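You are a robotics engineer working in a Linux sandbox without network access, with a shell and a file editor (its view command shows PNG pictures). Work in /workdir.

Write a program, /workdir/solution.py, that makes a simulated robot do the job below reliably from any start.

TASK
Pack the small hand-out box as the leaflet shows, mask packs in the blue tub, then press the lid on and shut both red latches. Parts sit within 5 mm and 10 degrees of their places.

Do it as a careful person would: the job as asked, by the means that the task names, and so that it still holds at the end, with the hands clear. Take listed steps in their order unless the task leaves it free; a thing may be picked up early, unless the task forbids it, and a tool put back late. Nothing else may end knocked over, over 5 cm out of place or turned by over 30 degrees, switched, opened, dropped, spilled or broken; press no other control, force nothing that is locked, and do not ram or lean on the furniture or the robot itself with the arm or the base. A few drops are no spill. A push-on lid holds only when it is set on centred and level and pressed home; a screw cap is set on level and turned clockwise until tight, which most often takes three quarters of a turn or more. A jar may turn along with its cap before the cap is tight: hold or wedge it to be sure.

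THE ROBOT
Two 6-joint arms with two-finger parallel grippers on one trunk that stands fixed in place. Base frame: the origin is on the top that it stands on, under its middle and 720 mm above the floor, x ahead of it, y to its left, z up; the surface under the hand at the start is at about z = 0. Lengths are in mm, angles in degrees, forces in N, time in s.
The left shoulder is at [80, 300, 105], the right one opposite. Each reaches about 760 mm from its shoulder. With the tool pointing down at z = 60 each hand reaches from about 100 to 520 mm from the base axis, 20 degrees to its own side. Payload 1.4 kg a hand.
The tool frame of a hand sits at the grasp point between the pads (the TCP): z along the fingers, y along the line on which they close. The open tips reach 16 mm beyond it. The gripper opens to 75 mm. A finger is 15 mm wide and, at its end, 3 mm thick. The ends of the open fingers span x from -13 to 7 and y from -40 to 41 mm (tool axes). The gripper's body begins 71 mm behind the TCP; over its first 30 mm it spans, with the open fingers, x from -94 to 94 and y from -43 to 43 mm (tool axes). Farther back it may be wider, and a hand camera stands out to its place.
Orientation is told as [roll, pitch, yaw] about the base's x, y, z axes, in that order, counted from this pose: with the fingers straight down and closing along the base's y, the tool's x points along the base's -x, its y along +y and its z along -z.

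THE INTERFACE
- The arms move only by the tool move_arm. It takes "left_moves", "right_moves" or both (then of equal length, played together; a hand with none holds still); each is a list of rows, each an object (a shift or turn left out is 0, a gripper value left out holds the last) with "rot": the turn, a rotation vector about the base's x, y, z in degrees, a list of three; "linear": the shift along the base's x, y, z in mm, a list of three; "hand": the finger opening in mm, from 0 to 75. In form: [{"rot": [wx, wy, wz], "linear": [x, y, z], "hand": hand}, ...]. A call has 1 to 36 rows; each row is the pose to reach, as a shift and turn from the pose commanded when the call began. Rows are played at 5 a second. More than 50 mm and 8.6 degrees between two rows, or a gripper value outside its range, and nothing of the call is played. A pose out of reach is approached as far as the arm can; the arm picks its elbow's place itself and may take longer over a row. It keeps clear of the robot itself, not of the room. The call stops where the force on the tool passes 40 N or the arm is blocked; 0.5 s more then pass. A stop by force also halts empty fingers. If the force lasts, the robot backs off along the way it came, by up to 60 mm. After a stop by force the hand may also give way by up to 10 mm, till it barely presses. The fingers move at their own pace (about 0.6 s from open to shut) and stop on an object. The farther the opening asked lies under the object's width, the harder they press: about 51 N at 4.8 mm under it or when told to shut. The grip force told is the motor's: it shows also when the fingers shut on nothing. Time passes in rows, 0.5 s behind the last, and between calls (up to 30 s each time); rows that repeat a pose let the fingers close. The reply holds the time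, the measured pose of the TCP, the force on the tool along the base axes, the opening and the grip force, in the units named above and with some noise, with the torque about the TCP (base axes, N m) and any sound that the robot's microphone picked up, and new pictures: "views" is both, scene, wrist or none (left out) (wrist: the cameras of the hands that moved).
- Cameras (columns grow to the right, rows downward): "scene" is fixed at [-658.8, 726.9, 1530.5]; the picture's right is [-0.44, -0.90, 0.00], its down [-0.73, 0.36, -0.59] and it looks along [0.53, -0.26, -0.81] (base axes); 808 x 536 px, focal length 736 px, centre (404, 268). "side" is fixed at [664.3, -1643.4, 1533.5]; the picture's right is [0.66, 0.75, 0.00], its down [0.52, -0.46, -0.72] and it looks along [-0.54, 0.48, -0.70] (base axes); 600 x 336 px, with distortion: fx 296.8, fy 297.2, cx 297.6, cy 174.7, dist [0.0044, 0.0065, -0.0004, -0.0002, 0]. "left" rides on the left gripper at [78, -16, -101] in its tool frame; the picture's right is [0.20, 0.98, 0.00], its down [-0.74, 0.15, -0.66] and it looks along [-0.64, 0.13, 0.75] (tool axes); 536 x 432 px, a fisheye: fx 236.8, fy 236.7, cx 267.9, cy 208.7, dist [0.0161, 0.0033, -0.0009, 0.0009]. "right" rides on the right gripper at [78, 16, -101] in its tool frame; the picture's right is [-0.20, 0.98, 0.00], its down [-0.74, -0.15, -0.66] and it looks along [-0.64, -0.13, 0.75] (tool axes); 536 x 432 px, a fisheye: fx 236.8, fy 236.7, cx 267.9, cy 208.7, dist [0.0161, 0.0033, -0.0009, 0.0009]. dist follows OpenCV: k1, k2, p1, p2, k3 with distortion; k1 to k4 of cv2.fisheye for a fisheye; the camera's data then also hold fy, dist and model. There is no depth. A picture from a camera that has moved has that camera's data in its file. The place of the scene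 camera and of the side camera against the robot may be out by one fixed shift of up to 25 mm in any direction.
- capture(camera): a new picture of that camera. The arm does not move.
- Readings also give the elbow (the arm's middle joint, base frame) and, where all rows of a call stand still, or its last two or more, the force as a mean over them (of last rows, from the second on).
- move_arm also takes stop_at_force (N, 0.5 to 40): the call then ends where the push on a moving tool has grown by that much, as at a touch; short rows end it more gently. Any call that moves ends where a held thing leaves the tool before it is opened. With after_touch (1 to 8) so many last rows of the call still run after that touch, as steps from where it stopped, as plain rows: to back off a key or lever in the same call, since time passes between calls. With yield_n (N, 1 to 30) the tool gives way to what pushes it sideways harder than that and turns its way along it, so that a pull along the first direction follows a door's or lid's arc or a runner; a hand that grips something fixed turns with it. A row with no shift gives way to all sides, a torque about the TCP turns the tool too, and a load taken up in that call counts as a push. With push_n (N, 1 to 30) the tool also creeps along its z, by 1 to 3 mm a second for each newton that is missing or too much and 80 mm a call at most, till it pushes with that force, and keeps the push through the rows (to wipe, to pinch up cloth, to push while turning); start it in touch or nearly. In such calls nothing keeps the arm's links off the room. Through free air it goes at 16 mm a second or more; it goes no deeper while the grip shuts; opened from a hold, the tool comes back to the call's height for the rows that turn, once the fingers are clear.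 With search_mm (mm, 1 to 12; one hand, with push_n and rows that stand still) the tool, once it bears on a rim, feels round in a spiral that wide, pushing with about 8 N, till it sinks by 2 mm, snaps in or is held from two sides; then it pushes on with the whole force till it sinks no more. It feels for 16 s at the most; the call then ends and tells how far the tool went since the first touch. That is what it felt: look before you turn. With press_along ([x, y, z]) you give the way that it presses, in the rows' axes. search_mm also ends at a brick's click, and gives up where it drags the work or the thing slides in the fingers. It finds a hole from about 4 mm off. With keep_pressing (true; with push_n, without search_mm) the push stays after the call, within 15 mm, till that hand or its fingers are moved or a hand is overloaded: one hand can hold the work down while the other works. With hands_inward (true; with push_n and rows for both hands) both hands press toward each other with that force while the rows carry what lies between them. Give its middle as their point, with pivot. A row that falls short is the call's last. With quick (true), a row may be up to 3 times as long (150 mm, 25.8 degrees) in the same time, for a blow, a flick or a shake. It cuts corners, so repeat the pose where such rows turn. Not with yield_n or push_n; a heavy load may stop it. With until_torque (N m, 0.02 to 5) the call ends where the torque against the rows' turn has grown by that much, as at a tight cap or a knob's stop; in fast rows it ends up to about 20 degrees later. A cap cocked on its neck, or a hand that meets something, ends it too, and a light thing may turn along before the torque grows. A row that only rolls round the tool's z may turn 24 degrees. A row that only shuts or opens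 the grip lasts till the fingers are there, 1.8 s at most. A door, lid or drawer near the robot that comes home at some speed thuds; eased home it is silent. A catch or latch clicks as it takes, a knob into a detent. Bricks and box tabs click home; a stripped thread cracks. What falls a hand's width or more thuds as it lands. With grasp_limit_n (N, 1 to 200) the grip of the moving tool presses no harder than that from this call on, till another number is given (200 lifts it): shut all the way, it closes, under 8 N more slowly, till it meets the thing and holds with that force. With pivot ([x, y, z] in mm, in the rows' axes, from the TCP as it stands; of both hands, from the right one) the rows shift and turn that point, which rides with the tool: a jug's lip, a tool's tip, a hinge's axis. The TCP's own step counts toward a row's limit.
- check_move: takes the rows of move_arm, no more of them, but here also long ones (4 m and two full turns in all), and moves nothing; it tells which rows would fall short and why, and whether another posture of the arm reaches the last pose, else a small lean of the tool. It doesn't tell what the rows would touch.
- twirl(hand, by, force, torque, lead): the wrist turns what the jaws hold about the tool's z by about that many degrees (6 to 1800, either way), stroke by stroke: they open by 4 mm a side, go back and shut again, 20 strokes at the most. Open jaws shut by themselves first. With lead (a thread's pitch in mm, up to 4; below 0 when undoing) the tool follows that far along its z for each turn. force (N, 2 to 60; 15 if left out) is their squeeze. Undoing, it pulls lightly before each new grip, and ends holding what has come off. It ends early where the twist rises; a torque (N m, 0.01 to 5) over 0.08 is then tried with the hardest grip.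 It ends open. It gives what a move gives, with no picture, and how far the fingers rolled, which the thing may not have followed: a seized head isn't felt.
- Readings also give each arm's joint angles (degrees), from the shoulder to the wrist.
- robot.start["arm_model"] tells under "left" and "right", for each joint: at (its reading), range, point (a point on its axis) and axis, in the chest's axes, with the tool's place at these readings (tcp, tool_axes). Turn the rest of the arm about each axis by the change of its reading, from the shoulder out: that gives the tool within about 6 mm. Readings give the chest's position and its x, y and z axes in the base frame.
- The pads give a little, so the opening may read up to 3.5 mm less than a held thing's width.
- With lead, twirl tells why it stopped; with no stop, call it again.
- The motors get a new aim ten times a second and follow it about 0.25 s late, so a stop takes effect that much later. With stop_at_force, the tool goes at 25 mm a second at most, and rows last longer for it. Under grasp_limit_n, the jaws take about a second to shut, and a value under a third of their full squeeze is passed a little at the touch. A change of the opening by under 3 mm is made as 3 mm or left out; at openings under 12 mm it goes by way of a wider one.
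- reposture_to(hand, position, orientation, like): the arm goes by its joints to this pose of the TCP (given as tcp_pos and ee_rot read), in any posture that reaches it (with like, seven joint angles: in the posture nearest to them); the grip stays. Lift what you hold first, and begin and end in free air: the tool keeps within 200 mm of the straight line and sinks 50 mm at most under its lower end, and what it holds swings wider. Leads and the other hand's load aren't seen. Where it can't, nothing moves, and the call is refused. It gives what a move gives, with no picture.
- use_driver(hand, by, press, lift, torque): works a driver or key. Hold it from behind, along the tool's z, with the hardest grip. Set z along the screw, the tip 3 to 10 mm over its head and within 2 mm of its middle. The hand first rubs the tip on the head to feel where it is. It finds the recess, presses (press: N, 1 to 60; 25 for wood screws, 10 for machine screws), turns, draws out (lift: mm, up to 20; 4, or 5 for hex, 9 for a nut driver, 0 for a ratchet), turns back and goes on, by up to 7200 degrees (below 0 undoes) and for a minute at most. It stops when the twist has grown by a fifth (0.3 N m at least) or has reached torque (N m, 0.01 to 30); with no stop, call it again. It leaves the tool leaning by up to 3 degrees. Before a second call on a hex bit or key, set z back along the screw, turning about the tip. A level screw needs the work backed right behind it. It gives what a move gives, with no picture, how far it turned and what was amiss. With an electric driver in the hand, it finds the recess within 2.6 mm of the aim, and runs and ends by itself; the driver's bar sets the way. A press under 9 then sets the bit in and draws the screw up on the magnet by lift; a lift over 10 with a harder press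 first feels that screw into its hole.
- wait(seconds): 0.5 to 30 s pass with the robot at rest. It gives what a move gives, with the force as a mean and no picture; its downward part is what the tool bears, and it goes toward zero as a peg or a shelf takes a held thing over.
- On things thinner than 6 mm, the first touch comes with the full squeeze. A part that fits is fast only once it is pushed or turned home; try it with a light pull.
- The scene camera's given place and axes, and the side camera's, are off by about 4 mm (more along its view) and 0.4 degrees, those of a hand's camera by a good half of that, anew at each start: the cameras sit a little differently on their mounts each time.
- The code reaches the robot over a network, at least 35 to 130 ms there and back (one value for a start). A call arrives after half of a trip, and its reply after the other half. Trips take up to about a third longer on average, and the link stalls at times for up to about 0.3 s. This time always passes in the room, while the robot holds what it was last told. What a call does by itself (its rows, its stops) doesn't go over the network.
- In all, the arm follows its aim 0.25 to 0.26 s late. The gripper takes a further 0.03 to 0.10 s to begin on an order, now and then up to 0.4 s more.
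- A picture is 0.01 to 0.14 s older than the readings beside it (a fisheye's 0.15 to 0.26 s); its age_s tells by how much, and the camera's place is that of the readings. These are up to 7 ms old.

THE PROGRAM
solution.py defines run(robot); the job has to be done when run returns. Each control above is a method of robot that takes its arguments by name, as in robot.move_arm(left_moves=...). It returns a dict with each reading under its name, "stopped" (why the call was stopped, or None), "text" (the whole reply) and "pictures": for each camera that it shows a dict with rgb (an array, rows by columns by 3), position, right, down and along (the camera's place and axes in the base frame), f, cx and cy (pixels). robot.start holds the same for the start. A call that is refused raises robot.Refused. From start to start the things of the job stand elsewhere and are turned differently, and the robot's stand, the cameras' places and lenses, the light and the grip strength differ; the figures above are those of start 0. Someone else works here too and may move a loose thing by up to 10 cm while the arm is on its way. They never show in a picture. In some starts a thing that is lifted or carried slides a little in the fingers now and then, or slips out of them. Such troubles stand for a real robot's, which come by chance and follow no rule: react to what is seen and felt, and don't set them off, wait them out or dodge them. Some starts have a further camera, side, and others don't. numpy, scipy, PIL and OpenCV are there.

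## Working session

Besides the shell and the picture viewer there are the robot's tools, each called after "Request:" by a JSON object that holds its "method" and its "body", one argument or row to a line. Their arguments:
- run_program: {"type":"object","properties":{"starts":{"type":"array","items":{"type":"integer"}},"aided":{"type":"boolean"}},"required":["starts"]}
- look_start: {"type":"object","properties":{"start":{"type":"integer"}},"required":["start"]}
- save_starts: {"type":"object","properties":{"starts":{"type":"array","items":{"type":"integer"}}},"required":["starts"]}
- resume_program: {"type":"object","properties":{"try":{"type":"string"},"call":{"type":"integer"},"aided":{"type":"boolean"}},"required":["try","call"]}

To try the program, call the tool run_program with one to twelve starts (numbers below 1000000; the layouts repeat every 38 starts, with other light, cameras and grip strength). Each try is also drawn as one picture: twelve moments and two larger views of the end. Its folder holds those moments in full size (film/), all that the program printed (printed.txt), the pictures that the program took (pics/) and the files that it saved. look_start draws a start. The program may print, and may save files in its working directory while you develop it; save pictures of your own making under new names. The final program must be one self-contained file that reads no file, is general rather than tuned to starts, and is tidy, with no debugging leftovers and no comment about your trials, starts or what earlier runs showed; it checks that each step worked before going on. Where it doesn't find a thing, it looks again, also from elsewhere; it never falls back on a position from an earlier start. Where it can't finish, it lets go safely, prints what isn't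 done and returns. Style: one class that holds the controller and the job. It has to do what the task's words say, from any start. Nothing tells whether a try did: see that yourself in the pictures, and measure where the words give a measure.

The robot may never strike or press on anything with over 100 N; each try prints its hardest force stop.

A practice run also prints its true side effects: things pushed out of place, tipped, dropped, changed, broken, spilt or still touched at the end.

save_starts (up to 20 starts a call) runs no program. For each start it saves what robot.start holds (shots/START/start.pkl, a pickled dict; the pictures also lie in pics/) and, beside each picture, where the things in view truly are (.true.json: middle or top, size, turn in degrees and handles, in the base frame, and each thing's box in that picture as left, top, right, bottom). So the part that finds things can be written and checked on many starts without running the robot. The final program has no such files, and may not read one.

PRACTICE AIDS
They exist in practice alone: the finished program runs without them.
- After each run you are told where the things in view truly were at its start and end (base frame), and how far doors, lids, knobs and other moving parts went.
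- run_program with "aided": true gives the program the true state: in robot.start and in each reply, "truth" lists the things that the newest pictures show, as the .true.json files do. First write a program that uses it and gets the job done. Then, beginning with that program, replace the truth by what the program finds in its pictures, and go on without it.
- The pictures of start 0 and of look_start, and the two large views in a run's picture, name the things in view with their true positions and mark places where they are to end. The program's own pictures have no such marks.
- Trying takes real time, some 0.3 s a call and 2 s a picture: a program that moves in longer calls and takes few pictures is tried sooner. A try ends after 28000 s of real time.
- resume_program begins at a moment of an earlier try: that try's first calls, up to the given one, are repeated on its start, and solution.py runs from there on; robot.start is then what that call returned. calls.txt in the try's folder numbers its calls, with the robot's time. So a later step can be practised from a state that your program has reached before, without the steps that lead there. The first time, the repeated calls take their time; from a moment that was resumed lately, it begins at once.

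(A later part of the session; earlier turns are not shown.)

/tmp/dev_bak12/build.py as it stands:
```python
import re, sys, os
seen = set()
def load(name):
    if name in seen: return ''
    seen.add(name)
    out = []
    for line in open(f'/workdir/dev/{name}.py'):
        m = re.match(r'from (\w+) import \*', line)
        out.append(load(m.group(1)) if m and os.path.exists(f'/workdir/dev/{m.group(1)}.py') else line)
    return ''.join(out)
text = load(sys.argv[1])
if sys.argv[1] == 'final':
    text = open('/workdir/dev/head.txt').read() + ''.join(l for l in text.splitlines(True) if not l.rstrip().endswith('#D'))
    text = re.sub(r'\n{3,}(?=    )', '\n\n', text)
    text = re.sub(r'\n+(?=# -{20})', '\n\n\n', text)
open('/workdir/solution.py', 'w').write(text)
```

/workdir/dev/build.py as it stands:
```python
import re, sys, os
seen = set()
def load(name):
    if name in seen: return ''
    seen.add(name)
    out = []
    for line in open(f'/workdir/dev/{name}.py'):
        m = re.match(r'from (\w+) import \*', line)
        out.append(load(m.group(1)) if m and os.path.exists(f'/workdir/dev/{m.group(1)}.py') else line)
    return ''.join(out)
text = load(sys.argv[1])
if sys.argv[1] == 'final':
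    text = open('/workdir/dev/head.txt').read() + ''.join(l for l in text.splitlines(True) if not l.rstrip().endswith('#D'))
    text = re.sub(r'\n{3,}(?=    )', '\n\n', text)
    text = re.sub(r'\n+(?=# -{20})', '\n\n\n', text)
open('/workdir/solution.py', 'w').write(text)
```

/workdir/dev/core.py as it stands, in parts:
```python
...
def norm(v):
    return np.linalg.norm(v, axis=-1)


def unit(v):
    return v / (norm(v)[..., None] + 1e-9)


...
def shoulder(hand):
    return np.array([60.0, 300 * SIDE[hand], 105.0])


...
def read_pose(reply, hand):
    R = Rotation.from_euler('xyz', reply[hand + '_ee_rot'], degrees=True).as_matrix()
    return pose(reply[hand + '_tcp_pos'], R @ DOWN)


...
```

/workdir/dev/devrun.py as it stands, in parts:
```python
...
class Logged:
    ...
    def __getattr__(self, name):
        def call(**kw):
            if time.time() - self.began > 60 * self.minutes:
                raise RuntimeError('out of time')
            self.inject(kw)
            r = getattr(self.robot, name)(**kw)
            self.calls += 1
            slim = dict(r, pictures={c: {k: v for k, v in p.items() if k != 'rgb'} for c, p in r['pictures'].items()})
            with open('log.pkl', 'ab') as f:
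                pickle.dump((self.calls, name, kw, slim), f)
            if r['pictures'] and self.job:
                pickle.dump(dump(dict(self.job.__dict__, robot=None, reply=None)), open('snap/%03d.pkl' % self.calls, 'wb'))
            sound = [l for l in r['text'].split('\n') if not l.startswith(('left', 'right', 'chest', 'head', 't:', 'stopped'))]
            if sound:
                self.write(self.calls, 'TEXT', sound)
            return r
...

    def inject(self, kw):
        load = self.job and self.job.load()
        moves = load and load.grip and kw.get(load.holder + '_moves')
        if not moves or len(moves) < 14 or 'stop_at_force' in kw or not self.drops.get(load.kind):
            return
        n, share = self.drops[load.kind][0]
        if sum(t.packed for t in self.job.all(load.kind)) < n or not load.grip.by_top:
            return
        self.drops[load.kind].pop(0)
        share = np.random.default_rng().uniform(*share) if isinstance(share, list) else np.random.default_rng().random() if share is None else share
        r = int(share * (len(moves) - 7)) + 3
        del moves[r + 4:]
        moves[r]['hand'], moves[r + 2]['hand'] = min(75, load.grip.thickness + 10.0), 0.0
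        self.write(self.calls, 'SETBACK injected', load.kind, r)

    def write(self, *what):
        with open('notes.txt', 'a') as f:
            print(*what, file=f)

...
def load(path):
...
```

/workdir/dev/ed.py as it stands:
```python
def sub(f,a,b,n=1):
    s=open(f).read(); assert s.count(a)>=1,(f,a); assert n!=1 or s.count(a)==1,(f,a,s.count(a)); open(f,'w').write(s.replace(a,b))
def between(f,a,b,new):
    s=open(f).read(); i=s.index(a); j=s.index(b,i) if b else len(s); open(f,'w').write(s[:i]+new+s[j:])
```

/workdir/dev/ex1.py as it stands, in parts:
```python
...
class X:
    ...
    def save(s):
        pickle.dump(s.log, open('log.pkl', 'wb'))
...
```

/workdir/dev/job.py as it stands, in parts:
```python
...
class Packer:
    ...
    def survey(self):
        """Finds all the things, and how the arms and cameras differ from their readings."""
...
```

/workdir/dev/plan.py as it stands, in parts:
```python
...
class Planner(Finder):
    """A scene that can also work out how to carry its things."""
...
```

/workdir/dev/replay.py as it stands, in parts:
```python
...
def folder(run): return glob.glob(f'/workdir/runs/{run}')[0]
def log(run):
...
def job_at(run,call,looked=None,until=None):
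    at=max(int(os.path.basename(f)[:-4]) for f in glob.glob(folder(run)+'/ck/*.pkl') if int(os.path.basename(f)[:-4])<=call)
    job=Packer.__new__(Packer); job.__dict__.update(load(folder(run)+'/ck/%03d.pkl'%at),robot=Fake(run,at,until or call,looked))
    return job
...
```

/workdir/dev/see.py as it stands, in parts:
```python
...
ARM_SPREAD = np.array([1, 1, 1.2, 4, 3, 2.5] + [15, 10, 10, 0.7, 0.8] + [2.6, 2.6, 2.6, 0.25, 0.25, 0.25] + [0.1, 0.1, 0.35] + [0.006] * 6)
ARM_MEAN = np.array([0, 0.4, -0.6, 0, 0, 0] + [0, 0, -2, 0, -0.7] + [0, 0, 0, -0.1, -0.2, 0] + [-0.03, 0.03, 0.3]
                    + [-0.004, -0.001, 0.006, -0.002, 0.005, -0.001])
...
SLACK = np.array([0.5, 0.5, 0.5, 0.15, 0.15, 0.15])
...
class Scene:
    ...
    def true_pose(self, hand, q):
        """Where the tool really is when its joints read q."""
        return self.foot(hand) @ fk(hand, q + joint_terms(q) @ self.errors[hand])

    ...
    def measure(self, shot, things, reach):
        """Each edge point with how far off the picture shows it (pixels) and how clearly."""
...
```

View /workdir/v/a.png

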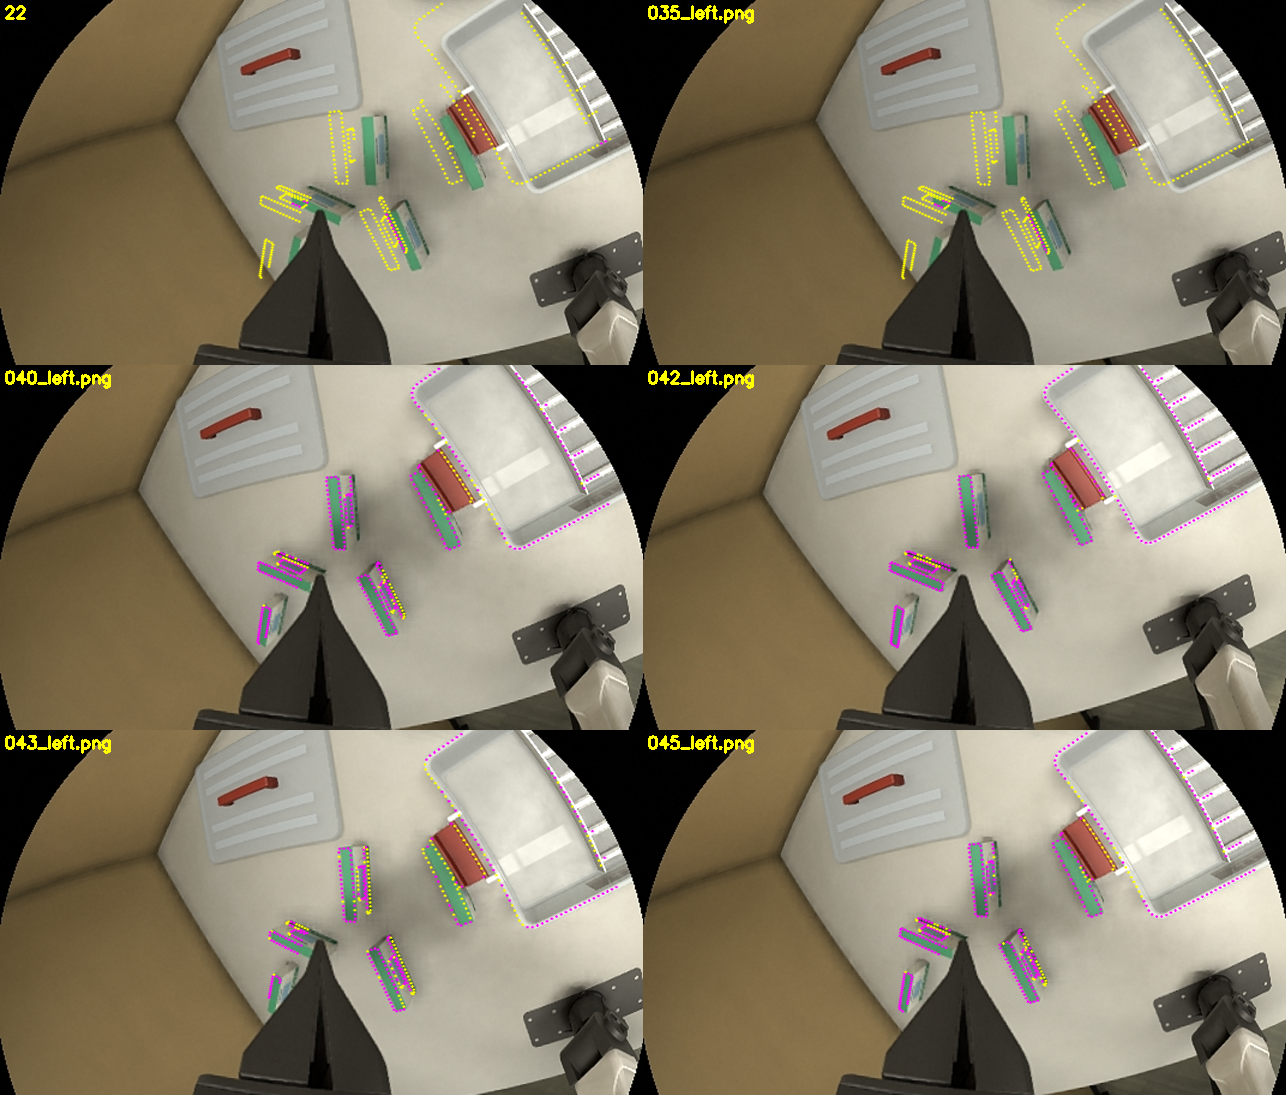

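```bash
cd /workdir/dev; PYTHONPATH=. python3 - <<'E'
from ed import *
sub('devrun.py',"""            self.calls += 1
            slim =""","""            self.calls += 1
            self.twice(kw, r)
            slim =""")
sub('devrun.py',"""    def inject(self, kw):
""","""    def twice(self, kw, r):
        if not json.load(open('/workdir/dev/conf.json')).get('twice') or kw.get('views') != 'wrist':
            return
        hand = 'left' if 'left_moves' in kw else 'right'
        self.robot.wait(seconds=0.5)
        s = self.robot.capture(camera=hand)
        a, b = [cv2.cvtColor(x['pictures'][hand]['rgb'][:200], cv2.COLOR_RGB2GRAY) for x in (r, s)]
        p = cv2.goodFeaturesToTrack(a[:, :], 120, 0.02, 8, mask=np.pad(np.ones((170, 300), np.uint8), ((15, 15), (118, 118))))
        q, ok, _ = cv2.calcOpticalFlowPyrLK(a, b, p, None, maxLevel=4)
        flow = norm((q - p)[ok[:, 0] > 0, 0])
        self.write(self.calls, 'TWICE', hand, len(kw[hand + '_moves']), 'px %.1f %.1f' % tuple(np.percentile(flow, (50, 80))), 'q', np.round(r[hand + '_joint angles'])[[0, 1, 3, 4, 5, 6]], 'moved', gap(read_pose(s, hand), read_pose(r, hand)))

    def inject(self, kw):
""")
E
echo '{"minutes":45,"twice":1}' > conf.json; python3 build.py devrun
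```

```text
(no output)
```

Request:
{"method": "run_program", "body": {
  "starts": [173,167]
}}

```text
start 173: the program ran to its end; ended at 49 s after 52 calls; force stops 0; side effects: none; picture: runs/052_start173/film.png
truly, at the start (base frame, mm): hand-out box middle [340.0, 200.0, 38.0], turned -90.0 degrees; mask tub middle [586.0, 233.0, 22.0], turned 53.0 degrees; face mask pack middle [318.0, 402.0, 28.0], turned -6.0 degrees; pocket wipes pack middle [307.0, -314.0, 28.0], turned -15.0 degrees; pocket gel bottle middle [316.0, -174.0, 33.0], turned 138.0 degrees; face mask pack middle [306.0, 767.0, 28.0], turned -56.0 degrees; pocket wipes pack middle [316.0, -90.0, 28.0], turned -116.0 degrees; pocket gel bottle middle [378.0, -185.0, 33.0], turned -37.0 degrees; face mask pack middle [245.0, 542.0, 28.0], turned -7.0 degrees; pocket wipes pack middle [495.0, -162.0, 28.0], turned 70.0 degrees; pocket gel bottle middle [442.0, -77.0, 33.0], turned -179.0 degrees; face mask pack middle [384.0, 513.0, 28.0], turned -33.0 degrees; pocket wipes pack middle [182.0, -206.0, 28.0], turned 160.0 degrees; pocket gel bottle middle [402.0, 3.0, 33.0], turned -111.0 degrees; face mask pack middle [359.0, 653.0, 28.0], turned -143.0 degrees; pocket wipes pack middle [172.0, -45.0, 28.0], turned -86.0 degrees
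truly, at the end (base frame, mm): hand-out box middle [340.0, 200.0, 38.0], turned -90.0 degrees; mask tub middle [586.0, 233.0, 22.0], turned 53.0 degrees; face mask pack middle [318.0, 402.0, 28.0], turned -6.0 degrees; pocket wipes pack middle [307.0, -314.0, 28.0], turned -15.0 degrees; pocket gel bottle middle [316.0, -174.0, 33.0], turned 138.0 degrees; face mask pack middle [306.0, 767.0, 28.0], turned -56.0 degrees; pocket wipes pack middle [316.0, -90.0, 28.0], turned -116.0 degrees; pocket gel bottle middle [378.0, -185.0, 33.0], turned -37.0 degrees; face mask pack middle [245.0, 542.0, 28.0], turned -7.0 degrees; pocket wipes pack middle [495.0, -162.0, 28.0], turned 70.0 degrees; pocket gel bottle middle [442.0, -77.0, 33.0], turned -179.0 degrees; face mask pack middle [384.0, 513.0, 28.0], turned -33.0 degrees; pocket wipes pack middle [182.0, -206.0, 28.0], turned 160.0 degrees; pocket gel bottle middle [402.0, 3.0, 33.0], turned -111.0 degrees; face mask pack middle [359.0, 653.0, 28.0], turned -143.0 degrees; pocket wipes pack middle [172.0, -45.0, 28.0], turned -86.0 degrees
Setback: 'left_ee_rot'
Setback: 'left_ee_rot'
Setback: 'left_ee_rot'
Setback: 'left_ee_rot'
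Setback: 'left_ee_rot'
Setback: 'left_ee_rot'
Setback: 'left_ee_rot'
Setback: 'left_ee_rot'
Setback: 'left_ee_rot'
Setback: 'left_ee_rot'
Setback: 'left_ee_rot'
Setback: 'left_ee_rot'
Setback: 'left_ee_rot'
Setback: 'left_ee_rot'
Setback: 'left_ee_rot'
Setback: 'left_ee_rot'
Not done: tub, mask, mask, mask, mask, mask, wipes, wipes, wipes, wipes, wipes, bottle, bottle, bottle, bottle, bottle, lid, latch, latch

start 167: the program ran to its end; ended at 48 s after 52 calls; force stops 0; side effects: none; picture: runs/052_start167/film.png
truly, at the start (base frame, mm): hand-out box middle [297.0, 171.0, 38.0], turned -94.0 degrees; mask tub middle [585.0, 365.0, 22.0], turned 94.0 degrees; face mask pack middle [205.0, 659.0, 28.0], turned 15.0 degrees; pocket wipes pack middle [218.0, -106.0, 28.0], turned -140.0 degrees; pocket gel bottle middle [147.0, -239.0, 33.0], turned 61.0 degrees; face mask pack middle [349.0, 447.0, 28.0], turned -8.0 degrees; pocket wipes pack middle [488.0, -2.0, 28.0], turned -127.0 degrees; pocket gel bottle middle [571.0, 165.0, 33.0], turned 147.0 degrees; face mask pack middle [232.0, 402.0, 28.0], turned -44.0 degrees; pocket wipes pack middle [331.0, -163.0, 28.0], turned 8.0 degrees; pocket gel bottle middle [491.0, 138.0, 33.0], turned 81.0 degrees; face mask pack middle [380.0, 391.0, 28.0], turned -8.0 degrees; pocket wipes pack middle [227.0, -357.0, 28.0], turned 174.0 degrees; pocket gel bottle middle [326.0, -97.0, 33.0], turned -84.0 degrees; face mask pack middle [255.0, 573.0, 28.0], turned 121.0 degrees; pocket wipes pack middle [344.0, -337.0, 28.0], turned 32.0 degrees
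truly, at the end (base frame, mm): hand-out box middle [297.0, 171.0, 38.0], turned -94.0 degrees; mask tub middle [585.0, 365.0, 22.0], turned 94.0 degrees; face mask pack middle [205.0, 659.0, 28.0], turned 15.0 degrees; pocket wipes pack middle [218.0, -106.0, 28.0], turned -140.0 degrees; pocket gel bottle middle [147.0, -239.0, 33.0], turned 61.0 degrees; face mask pack middle [349.0, 447.0, 28.0], turned -8.0 degrees; pocket wipes pack middle [488.0, -2.0, 28.0], turned -127.0 degrees; pocket gel bottle middle [571.0, 165.0, 33.0], turned 147.0 degrees; face mask pack middle [232.0, 402.0, 28.0], turned -44.0 degrees; pocket wipes pack middle [331.0, -163.0, 28.0], turned 8.0 degrees; pocket gel bottle middle [491.0, 138.0, 33.0], turned 81.0 degrees; face mask pack middle [380.0, 391.0, 28.0], turned -8.0 degrees; pocket wipes pack middle [227.0, -357.0, 28.0], turned 174.0 degrees; pocket gel bottle middle [326.0, -97.0, 33.0], turned -84.0 degrees; face mask pack middle [255.0, 573.0, 28.0], turned 121.0 degrees; pocket wipes pack middle [344.0, -337.0, 28.0], turned 32.0 degrees
Setback: 'left_ee_rot'
Setback: 'left_ee_rot'
Setback: 'left_ee_rot'
Setback: 'left_ee_rot'
Setback: 'left_ee_rot'
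Setback: 'left_ee_rot'
Setback: 'left_ee_rot'
Setback: 'left_ee_rot'
Setback: 'left_ee_rot'
Setback: 'left_ee_rot'
Setback: 'left_ee_rot'
Setback: 'left_ee_rot'
Setback: 'left_ee_rot'
Setback: 'left_ee_rot'
Setback: 'left_ee_rot'
Setback: 'left_ee_rot'
Not done: tub, mask, mask, mask, mask, mask, wipes, wipes, wipes, wipes, wipes, bottle, bottle, bottle, bottle, bottle, lid, latch, latch
```

```bash
cd /workdir/dev; PYTHONPATH=. python3 - <<'E'
from ed import *
sub('devrun.py',"""        self.robot.wait(seconds=0.5)
        s = self.robot.capture(camera=hand)
""","""        s = self.robot.move_arm(**{hand + '_moves': [dict(linear=[0, 0, 0])] * 3}, views='wrist')
""")
E
python3 build.py devrun
```

```text
(no output)
```

Request:
{"method": "run_program", "body": {
  "starts": [173,167]
}}

```text
start 173: the program ran to its end; ended at 1292 s after 513 calls; force stops 0; side effects: none; picture: runs/053_start173/film.png
truly, at the start (base frame, mm): hand-out box middle [340.0, 200.0, 38.0], turned -90.0 degrees; mask tub middle [586.0, 233.0, 22.0], turned 53.0 degrees; face mask pack middle [318.0, 402.0, 28.0], turned -6.0 degrees; pocket wipes pack middle [307.0, -314.0, 28.0], turned -15.0 degrees; pocket gel bottle middle [316.0, -174.0, 33.0], turned 138.0 degrees; face mask pack middle [306.0, 767.0, 28.0], turned -56.0 degrees; pocket wipes pack middle [316.0, -90.0, 28.0], turned -116.0 degrees; pocket gel bottle middle [378.0, -185.0, 33.0], turned -37.0 degrees; face mask pack middle [245.0, 542.0, 28.0], turned -7.0 degrees; pocket wipes pack middle [495.0, -162.0, 28.0], turned 70.0 degrees; pocket gel bottle middle [442.0, -77.0, 33.0], turned -179.0 degrees; face mask pack middle [384.0, 513.0, 28.0], turned -33.0 degrees; pocket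 wipes pack middle [182.0, -206.0, 28.0], turned 160.0 degrees; pocket gel bottle middle [402.0, 3.0, 33.0], turned -111.0 degrees; face mask pack middle [359.0, 653.0, 28.0], turned -143.0 degrees; pocket wipes pack middle [172.0, -45.0, 28.0], turned -86.0 degrees
truly, at the end (base frame, mm): hand-out box middle [338.0, 188.0, 38.0], turned -90.0 degrees; mask tub middle [336.0, 268.0, 26.0], turned 89.0 degrees; face mask pack middle [267.0, 268.0, 36.0], turned -92.0 degrees; pocket wipes pack middle [271.0, 153.0, 32.0], turned 90.0 degrees; pocket gel bottle middle [268.0, 85.0, 37.0], turned -162.0 degrees; face mask pack middle [403.0, 265.0, 36.0], turned 89.0 degrees; pocket wipes pack middle [338.0, 157.0, 32.0], turned -91.0 degrees; pocket gel bottle middle [337.0, 85.0, 37.0], turned 39.0 degrees; face mask pack middle [302.0, 267.0, 36.0], turned -91.0 degrees; pocket wipes pack middle [372.0, 153.0, 32.0], turned 90.0 degrees; pocket gel bottle middle [371.0, 85.0, 37.0], turned 146.0 degrees; face mask pack middle [335.0, 266.0, 36.0], turned -91.0 degrees; pocket wipes pack middle [406.0, 156.0, 32.0], turned 89.0 degrees; pocket gel bottle middle [303.0, 84.0, 37.0], turned 155.0 degrees; face mask pack middle [369.0, 265.0, 36.0], turned 89.0 degrees; pocket wipes pack middle [304.0, 157.0, 32.0], turned -91.0 degrees
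Setback: a wipes slipped out of the fingers
Setback: a wipes slipped out of the fingers
The box is packed and shut.

start 167: the program ran to its end; ended at 1082 s after 440 calls; force stops 0; side effects: none; picture: runs/053_start167/film.png
truly, at the start (base frame, mm): hand-out box middle [297.0, 171.0, 38.0], turned -94.0 degrees; mask tub middle [585.0, 365.0, 22.0], turned 94.0 degrees; face mask pack middle [205.0, 659.0, 28.0], turned 15.0 degrees; pocket wipes pack middle [218.0, -106.0, 28.0], turned -140.0 degrees; pocket gel bottle middle [147.0, -239.0, 33.0], turned 61.0 degrees; face mask pack middle [349.0, 447.0, 28.0], turned -8.0 degrees; pocket wipes pack middle [488.0, -2.0, 28.0], turned -127.0 degrees; pocket gel bottle middle [571.0, 165.0, 33.0], turned 147.0 degrees; face mask pack middle [232.0, 402.0, 28.0], turned -44.0 degrees; pocket wipes pack middle [331.0, -163.0, 28.0], turned 8.0 degrees; pocket gel bottle middle [491.0, 138.0, 33.0], turned 81.0 degrees; face mask pack middle [380.0, 391.0, 28.0], turned -8.0 degrees; pocket wipes pack middle [227.0, -357.0, 28.0], turned 174.0 degrees; pocket gel bottle middle [326.0, -97.0, 33.0], turned -84.0 degrees; face mask pack middle [255.0, 573.0, 28.0], turned 121.0 degrees; pocket wipes pack middle [344.0, -337.0, 28.0], turned 32.0 degrees
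truly, at the end (base frame, mm): hand-out box middle [296.0, 162.0, 38.0], turned -93.0 degrees; mask tub middle [298.0, 241.0, 26.0], turned 86.0 degrees; face mask pack middle [230.0, 248.0, 36.0], turned -94.0 degrees; pocket wipes pack middle [261.0, 133.0, 32.0], turned -93.0 degrees; pocket gel bottle middle [358.0, 55.0, 37.0], turned 168.0 degrees; face mask pack middle [264.0, 244.0, 36.0], turned -94.0 degrees; pocket wipes pack middle [328.0, 128.0, 32.0], turned -93.0 degrees; pocket gel bottle middle [324.0, 58.0, 37.0], turned 52.0 degrees; face mask pack middle [366.0, 237.0, 36.0], turned -94.0 degrees; pocket wipes pack middle [225.0, 131.0, 32.0], turned 87.0 degrees; pocket gel bottle middle [255.0, 60.0, 37.0], turned 5.0 degrees; face mask pack middle [298.0, 241.0, 36.0], turned -94.0 degrees; pocket wipes pack middle [362.0, 126.0, 32.0], turned -94.0 degrees; pocket gel bottle middle [223.0, 64.0, 37.0], turned -43.0 degrees; face mask pack middle [331.0, 239.0, 36.0], turned -94.0 degrees; pocket wipes pack middle [294.0, 127.0, 32.0], turned 87.0 degrees
The box is packed and shut.
```

```bash
cd /workdir/runs; for r in 053_start173 053_start167; do echo $r; grep -c TWICE $r/notes.txt; grep TWICE $r/notes.txt | awk '$6>0.8' | cut -c1-170; done
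```

```text
053_start173
142
60 TWICE left 26 px 1.1 27.7 q [-53.  49.  35.  80.  86. -16.] moved [0.  0.1 0.  0.  0.  0. ]
73 TWICE left 14 px 1.8 10.1 q [-68.  47.  39.  68.  92.  55.] moved [ 0.   0.  -0.1  0.   0.   0. ]
100 TWICE left 10 px 1.0 7.3 q [ 76.  19.  87.  59.  85. -11.] moved [ 0.   0.  -0.1  0.   0.   0. ]
132 TWICE right 10 px 1.0 1.9 q [ -2. -16. 127.  52.  94.  13.] moved [-0.1  0.  -0.1  0.   0.   0. ]
147 TWICE left 30 px 4.2 5.2 q [76. 45. 40. 69. 92. 56.] moved [ 0.5 -0.9  1.7 -0.3 -0.1  0. ]
148 TWICE left 10 px 1.1 3.5 q [76. 42. 53. 59. 92. 56.] moved [ 0.   0.   0.2 -0.  -0.1  0. ]
153 TWICE left 23 px 4.1 4.4 q [66. 38. 44. 69. 88. 36.] moved [ 0.1 -0.1  0.   0.   0.   0. ]
164 TWICE left 32 px 1.0 1.4 q [ 45.  54.  32.  51.  65. -64.] moved [ 0.1 -0.1  0.1  0.   0.   0. ]
188 TWICE right 26 px 1.1 2.8 q [ 66. -10. 117.  77.  87. -46.] moved [ 0.   0.   0.  -0.1 -0.  -0. ]
189 TWICE right 13 px 4.5 8.8 q [ 66.  -9. 130.  63.  88. -46.] moved [ 0.  -0.1 -0.1  0.   0.   0. ]
208 TWICE left 10 px 2.2 2.6 q [ 74.  34.  58.  80.  87. -76.] moved [ 0.   0.   0.   0.  -0.  -0.1]
209 TWICE left 11 px 1.2 9.3 q [ 74.  13.  92.  68.  87. -76.] moved [ 0.  -0.1  0.1  0.   0.   0. ]
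214 TWICE left 20 px 5.8 6.2 q [ 74.  13.  86.  72.  87. -76.] moved [ 0.1  0.  -0.3  0.1  0.  -0.1]
296 TWICE right 18 px 0.9 3.0 q [ 2. 19. 88. 49. 86. -5.] moved [ 0.1  0.   0.1  0.  -0.1  0. ]
309 TWICE left 23 px 7.4 9.1 q [-26.  55.  33.  44. 103.  31.] moved [0.  0.  0.3 0.  0.  0. ]
053_start167
120
19 TWICE right 13 px 1.0 4.6 q [-19. -19. 112.  84.  90.  31.] moved [-0.1  0.   0.   0.   0.   0. ]
21 TWICE left 22 px 1.3 8.6 q [-1. 53. 33. 83. 90.  1.] moved [0.  0.  0.1 0.  0.  0. ]
48 TWICE left 10 px 1.2 6.4 q [-14.  20.  89.  68.  89. -23.] moved [-0.1  0.   0.   0.   0.   0. ]
60 TWICE left 14 px 1.5 4.0 q [-62.  16.  89.  72.  90.  56.] moved [0.  0.1 0.  0.  0.  0. ]
61 TWICE left 10 px 15.2 46.4 q [-62.  17.  92.  67.  90.  57.] moved [ 0.   0.  -0.1  0.   0.   0. ]
74 TWICE left 16 px 2.8 13.8 q [-20. -15. 121.  72.  89. -66.] moved [ 0.1  0.   0.1 -0.1 -0.1 -0. ]
75 TWICE left 10 px 1.9 5.6 q [-20. -14. 126.  66.  89. -66.] moved [ 0.   0.  -0.1  0.   0.   0. ]
101 TWICE left 10 px 1.1 3.6 q [ 72.  39.  59.  76.  82. -69.] moved [ 0.   0.   0.  -0.1  0.1  0. ]
116 TWICE right 17 px 0.9 1.4 q [ 26.   4. 103.  61.  93.  16.] moved [0.  0.1 0.1 0.  0.  0. ]
117 TWICE right 10 px 0.9 2.0 q [ 26.   5. 107.  55.  93.  16.] moved [ 0.   0.  -0.1  0.   0.   0. ]
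167 TWICE left 7 px 1.2 29.5 q [-29.  28.  56.  72.  92. -95.] moved [-0.1  0.  -0.1  0.   0.   0. ]
223 TWICE right 22 px 2.3 6.5 q [ 17. -20. 124.  67.  96.  31.] moved [ 0.  -0.1  0.   0.   0.   0. ]
260 TWICE left 26 px 7.3 65.4 q [-32.  52.  35.  57.  74. -26.] moved [ 0.1  0.   0.  -0.  -0.1 -0. ]
301 TWICE right 7 px 1.5 32.2 q [46. 26. 70. 78. 83. 49.] moved [0.1 0.1 0.1 0.  0.  0. ]
303 TWICE left 16 px 1.0 7.2 q [-45.  18. 104.  78.  51.   9.] moved [ 0.   0.  -0.1  0.   0.   0. ]
```

```bash
cd /workdir/dev; cat > t90.py <<'E'
from replay import *
rows=[]
for f in sorted(glob.glob('/workdir/runs/04[078]_start*')):
    run=os.path.basename(f)
    cks=sorted(int(os.path.basename(g)[:-4]) for g in glob.glob(f+'/ck/*.pkl'))
    if len(cks)<4 or cks[-1]<250 or '173' in run: continue
    a=load(f+'/ck/%03d.pkl'%cks[1])['scene']
    ns=sorted(int(os.path.basename(g)[:-4]) for g in glob.glob(f+'/snap/*.pkl'))
    L=log(run)
    for n,m in zip(ns,ns[1:]):
        if n<=cks[1]: continue
        name,kw,r=L[n]
        h=[c for c in r['pictures'] if c in SIDE][0]
        st=load(f+'/snap/%03d.pkl'%m); b=st['scene']
        q=ik(h,read_pose(r,h)); T=b.true_pose(h,q)
        d=gap(T,a.true_pose(h,q))
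        out=unit((T[:3,3]-shoulder(h))*(1,1,0))
        rows.append(np.r_[h=='left',q,norm((T[:3,3]-shoulder(h))[:2]),T[2,3],d[2],d[:3]@out,d[3:]@np.cross(UP,out),len(kw.get(h+'_moves',[])),r[h+'_width']])
R=np.array(rows); np.save('v/bias.npy',R)
for left in (1,0):
  for lo in range(-30,60,10):
    k=(R[:,0]==left)&(R[:,2]>=lo)&(R[:,2]<lo+10)&(R[:,8]<200)
    if k.sum()>3: print('left' if left else 'right',lo,k.sum(),'reach %.0f dz %.1f +- %.1f  dr %.1f +- %.1f pitch %.2f'%(R[k,7].mean(),R[k,9].mean(),R[k,9].std(),R[k,10].mean(),R[k,10].std(),R[k,11].mean()))
k=R[:,8]>240; print('high',k.sum(),R[k,9:12].mean(0))
E
time python3 t90.py
```

```text
left -30 61 reach 174 dz -1.0 +- 1.3  dr 1.1 +- 1.3 pitch -0.30
left -20 141 reach 212 dz -0.7 +- 1.3  dr 0.8 +- 1.4 pitch -0.27
left -10 234 reach 248 dz -0.9 +- 1.3  dr 0.6 +- 1.5 pitch -0.15
left 0 253 reach 291 dz -1.6 +- 1.4  dr 0.4 +- 1.3 pitch 0.01
left 10 226 reach 327 dz -2.4 +- 1.6  dr 0.2 +- 1.1 pitch 0.18
left 20 178 reach 386 dz -3.8 +- 2.1  dr -0.1 +- 1.7 pitch 0.41
left 30 122 reach 431 dz -5.3 +- 2.1  dr -0.1 +- 1.3 pitch 0.65
left 40 135 reach 504 dz -8.2 +- 2.8  dr -0.1 +- 1.6 pitch 0.91
left 50 69 reach 548 dz -10.6 +- 3.7  dr -0.1 +- 1.6 pitch 1.21
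right -30 34 reach 198 dz -0.8 +- 1.8  dr 1.6 +- 1.6 pitch -0.49
right -20 80 reach 209 dz -1.3 +- 1.6  dr 0.6 +- 1.8 pitch -0.16
right -10 101 reach 265 dz -0.8 +- 1.1  dr 0.8 +- 1.3 pitch 0.01
right 0 210 reach 308 dz -1.2 +- 1.1  dr 0.4 +- 1.1 pitch 0.16
right 10 192 reach 340 dz -1.8 +- 1.1  dr 0.1 +- 1.1 pitch 0.34
right 20 224 reach 398 dz -2.3 +- 1.4  dr -0.1 +- 1.2 pitch 0.48
right 30 269 reach 454 dz -3.8 +- 2.0  dr -0.3 +- 1.1 pitch 0.65
right 40 163 reach 492 dz -4.8 +- 2.1  dr -0.4 +- 1.1 pitch 0.75
right 50 24 reach 544 dz -7.2 +- 2.4  dr -1.4 +- 1.4 pitch 0.91
high 28 [-1.5  0.1  0. ]
real	0m21.336s
user	0m5.603s
sys	0m2.284s
```

```bash
cd /workdir/dev; cat > t91.py <<'E'
from replay import *
import see
from multiprocessing import Pool
np.set_printoptions(precision=2)
OLDM,OLDS=see.ARM_MEAN.copy(),see.ARM_SPREAD.copy()
def variant(v):
    m,s=OLDM.copy(),OLDS.copy()
    if v>=1: m=np.array([0, 0.7, -0.1, 0, 0, 0] + [2, 0, -2.5, 0, -0.75] + [0, 0, 0, 0, -0.1, 0] + [0.1, 0.08, 0.3] + [0.001, 0, 0.003, 0.001, -0.007, -0.001]); s[17:19]=0.02,0.05; s[21]=0.003
    if v==2: m[17]=0.14; s[22]=0.003
    return m,s
def refs(run):
    f=folder(run); L=log(run); out=[]
    ns=sorted(int(os.path.basename(g)[:-4]) for g in glob.glob(f+'/snap/*.pkl'))
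    for n,m in zip(ns,ns[1:]):
        if n<=20: continue
        name,kw,r=L[n]
        h=[c for c in r['pictures'] if c in SIDE][0]
        q=ik(h,read_pose(r,h)); out.append((h,q,load(f+'/snap/%03d.pkl'%m)['scene'].true_pose(h,q)))
    return out
def one(a):
    run,v=a
    f=folder(run); cks=sorted(int(os.path.basename(g)[:-4]) for g in glob.glob(f+'/ck/*.pkl'))
    job=job_at(run,0,until=cks[1])
    see.ARM_MEAN,see.ARM_SPREAD=variant(v)
    start=pickle.load(open(f+'/ck/000.pkl','rb')); 
    job.scene=Planner(job.reply)
    shots=[]; old=job.scan
    def scan(h,views):
        s=old(h,views); shots.extend(s); return s
    job.scan=scan
    job.survey(); c=job.scene
    good=np.concatenate([c.measure(s,c.things,3)['good'] for s in shots]).mean()
    slack=np.sqrt(np.mean([(s.slack/SLACK)**2 for s in shots]))
    return [np.r_[h=='left',q[1],gap(T,c.true_pose(h,q))[2]] for h,q,T in refs(run)],good,slack,len(c.things)
if __name__=='__main__':
    runs=['047_start338','047_start318','048_start167','048_start168','048_start170','048_start174','048_start175','047_start367']
    for v in map(int,sys.argv[1:]):
        with Pool(2) as p: out=p.map(one,[(r,v) for r in runs])
        R=np.vstack([o[0] for o in out])
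        print(v,'good',np.array([o[1] for o in out]),'slack',np.array([o[2] for o in out]),[o[3] for o in out])
        for left in (1,0): print('   ',' '.join('%d: %.1f(%.1f)'%(lo,R[k,2].mean(),R[k,2].std()) for lo in range(-30,60,15) for k in [(R[:,0]==left)&(R[:,1]>=lo)&(R[:,1]<lo+15)] if k.any()))
E
time OMP_NUM_THREADS=1 OPENBLAS_NUM_THREADS=1 python3 t91.py 0 1 2
```

```text
0 good [0.85 0.88 0.88 0.87 0.87 0.88 0.9  0.87] slack [0.45 0.46 0.47 0.49 0.47 0.57 0.45 0.51] [16, 18, 18, 18, 18, 18, 18, 18]
    -30: 0.1(1.0) -15: -0.8(1.1) 0: -2.0(1.2) 15: -3.9(1.6) 30: -6.9(2.0) 45: -10.5(2.8)
    -30: -1.8(1.6) -15: -1.1(1.0) 0: -1.6(1.2) 15: -2.5(1.0) 30: -5.0(2.6) 45: -7.0(2.2)
1 good [0.85 0.88 0.88 0.87 0.87 0.88 0.9  0.87] slack [0.5  0.51 0.49 0.54 0.51 0.61 0.5  0.56] [16, 18, 18, 18, 18, 18, 18, 18]
    -30: -0.0(1.0) -15: -0.5(1.0) 0: -1.0(1.0) 15: -1.6(1.2) 30: -2.4(1.2) 45: -3.7(1.9)
    -30: -1.6(1.5) -15: -0.8(1.1) 0: -0.7(1.1) 15: -0.4(1.1) 30: -0.9(1.9) 45: -1.7(1.7)
2 good [0.85 0.88 0.88 0.87 0.87 0.88 0.9  0.87] slack [0.55 0.54 0.52 0.59 0.55 0.65 0.53 0.61] [16, 18, 18, 18, 18, 18, 18, 18]
    -30: -0.5(1.0) -15: -0.8(1.0) 0: -1.2(1.0) 15: -1.3(1.2) 30: -1.5(1.2) 45: -2.2(1.8)
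    -30: -1.9(1.5) -15: -0.9(1.2) 0: -0.6(1.2) 15: 0.2(1.3) 30: 0.4(1.9) 45: -0.2(1.6)
real	3m22.426s
user	5m9.765s
sys	0m7.241s
```

```bash
cd /workdir/dev; PYTHONPATH=. python3 - <<'E'
from ed import *
between('see.py',"ARM_SPREAD = np.array(","# What changes in them","""ARM_SPREAD = np.array([1, 1, 1.2, 4, 3, 2.5] + [15, 10, 10, 0.7, 0.8] + [2.6, 2.6, 2.6, 0.25, 0.25, 0.25] + [0.025, 0.05, 0.35]
                      + [0.006, 0.003, 0.006, 0.006, 0.006, 0.006])
ARM_MEAN = np.array([0, 0.7, -0.1, 0, 0, 0] + [2, 0, -2.5, 0, -0.75] + [0, 0, 0, 0, -0.1, 0] + [0.12, 0.08, 0.3]
                    + [0.001, 0, 0.003, 0.001, -0.007, -0.001])
""")
E
sed -n 146,158p see.py; cat ed.py; grep -n "self.shot(hand)\|self.look(" job.py
```

```text
# ---------------------------------------------------------------- what is where

# An arm's errors: joint zeros, shift and tilt of its foot, the camera's mount, sag, joint gains.
ARM_SPREAD = np.array([1, 1, 1.2, 4, 3, 2.5] + [15, 10, 10, 0.7, 0.8] + [2.6, 2.6, 2.6, 0.25, 0.25, 0.25] + [0.025, 0.05, 0.35]
                      + [0.006, 0.003, 0.006, 0.006, 0.006, 0.006])
ARM_MEAN = np.array([0, 0.7, -0.1, 0, 0, 0] + [2, 0, -2.5, 0, -0.75] + [0, 0, 0, 0, -0.1, 0] + [0.12, 0.08, 0.3]
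                    + [0.001, 0, 0.003, 0.001, -0.007, -0.001])
# What changes in them from one posture to the next.
ARM_DRIFT = np.array([0.06, 0.06, 0.08, 0.15, 0.15, 0.15] + [0.4, 0.4, 0.3] + [0] * 17)
MOUNT = slice(11, 17)
NA = len(ARM_SPREAD)
SLACK = np.array([0.5, 0.5, 0.5, 0.15, 0.15, 0.15])
STANDING = np.array([12, 12, 0.3, 0.15, 0.15, 8])
def sub(f,a,b,n=1):
    s=open(f).read(); assert s.count(a)>=1,(f,a); assert n!=1 or s.count(a)==1,(f,a,s.count(a)); open(f,'w').write(s.replace(a,b))
def between(f,a,b,new):
    s=open(f).read(); i=s.index(a); j=s.index(b,i) if b else len(s); open(f,'w').write(s[:i]+new+s[j:])
232:        shot, kit = self.shot(hand), self.scene.kit()
257:            shots.append(self.shot(hand))
259:                self.look(hand)
373:        self.look(hand, wanted=thing)
376:        self.look(hand, wanted=thing)
406:        slid = self.scene.slid(self.shot(hand), thing)
409:        self.look(hand)
538:        self.look(hand, unsure=thing)
539:        shot = self.shot(hand)
621:        self.look(hand)
668:        shot = self.shot(hand)
670:        self.look(hand)
```

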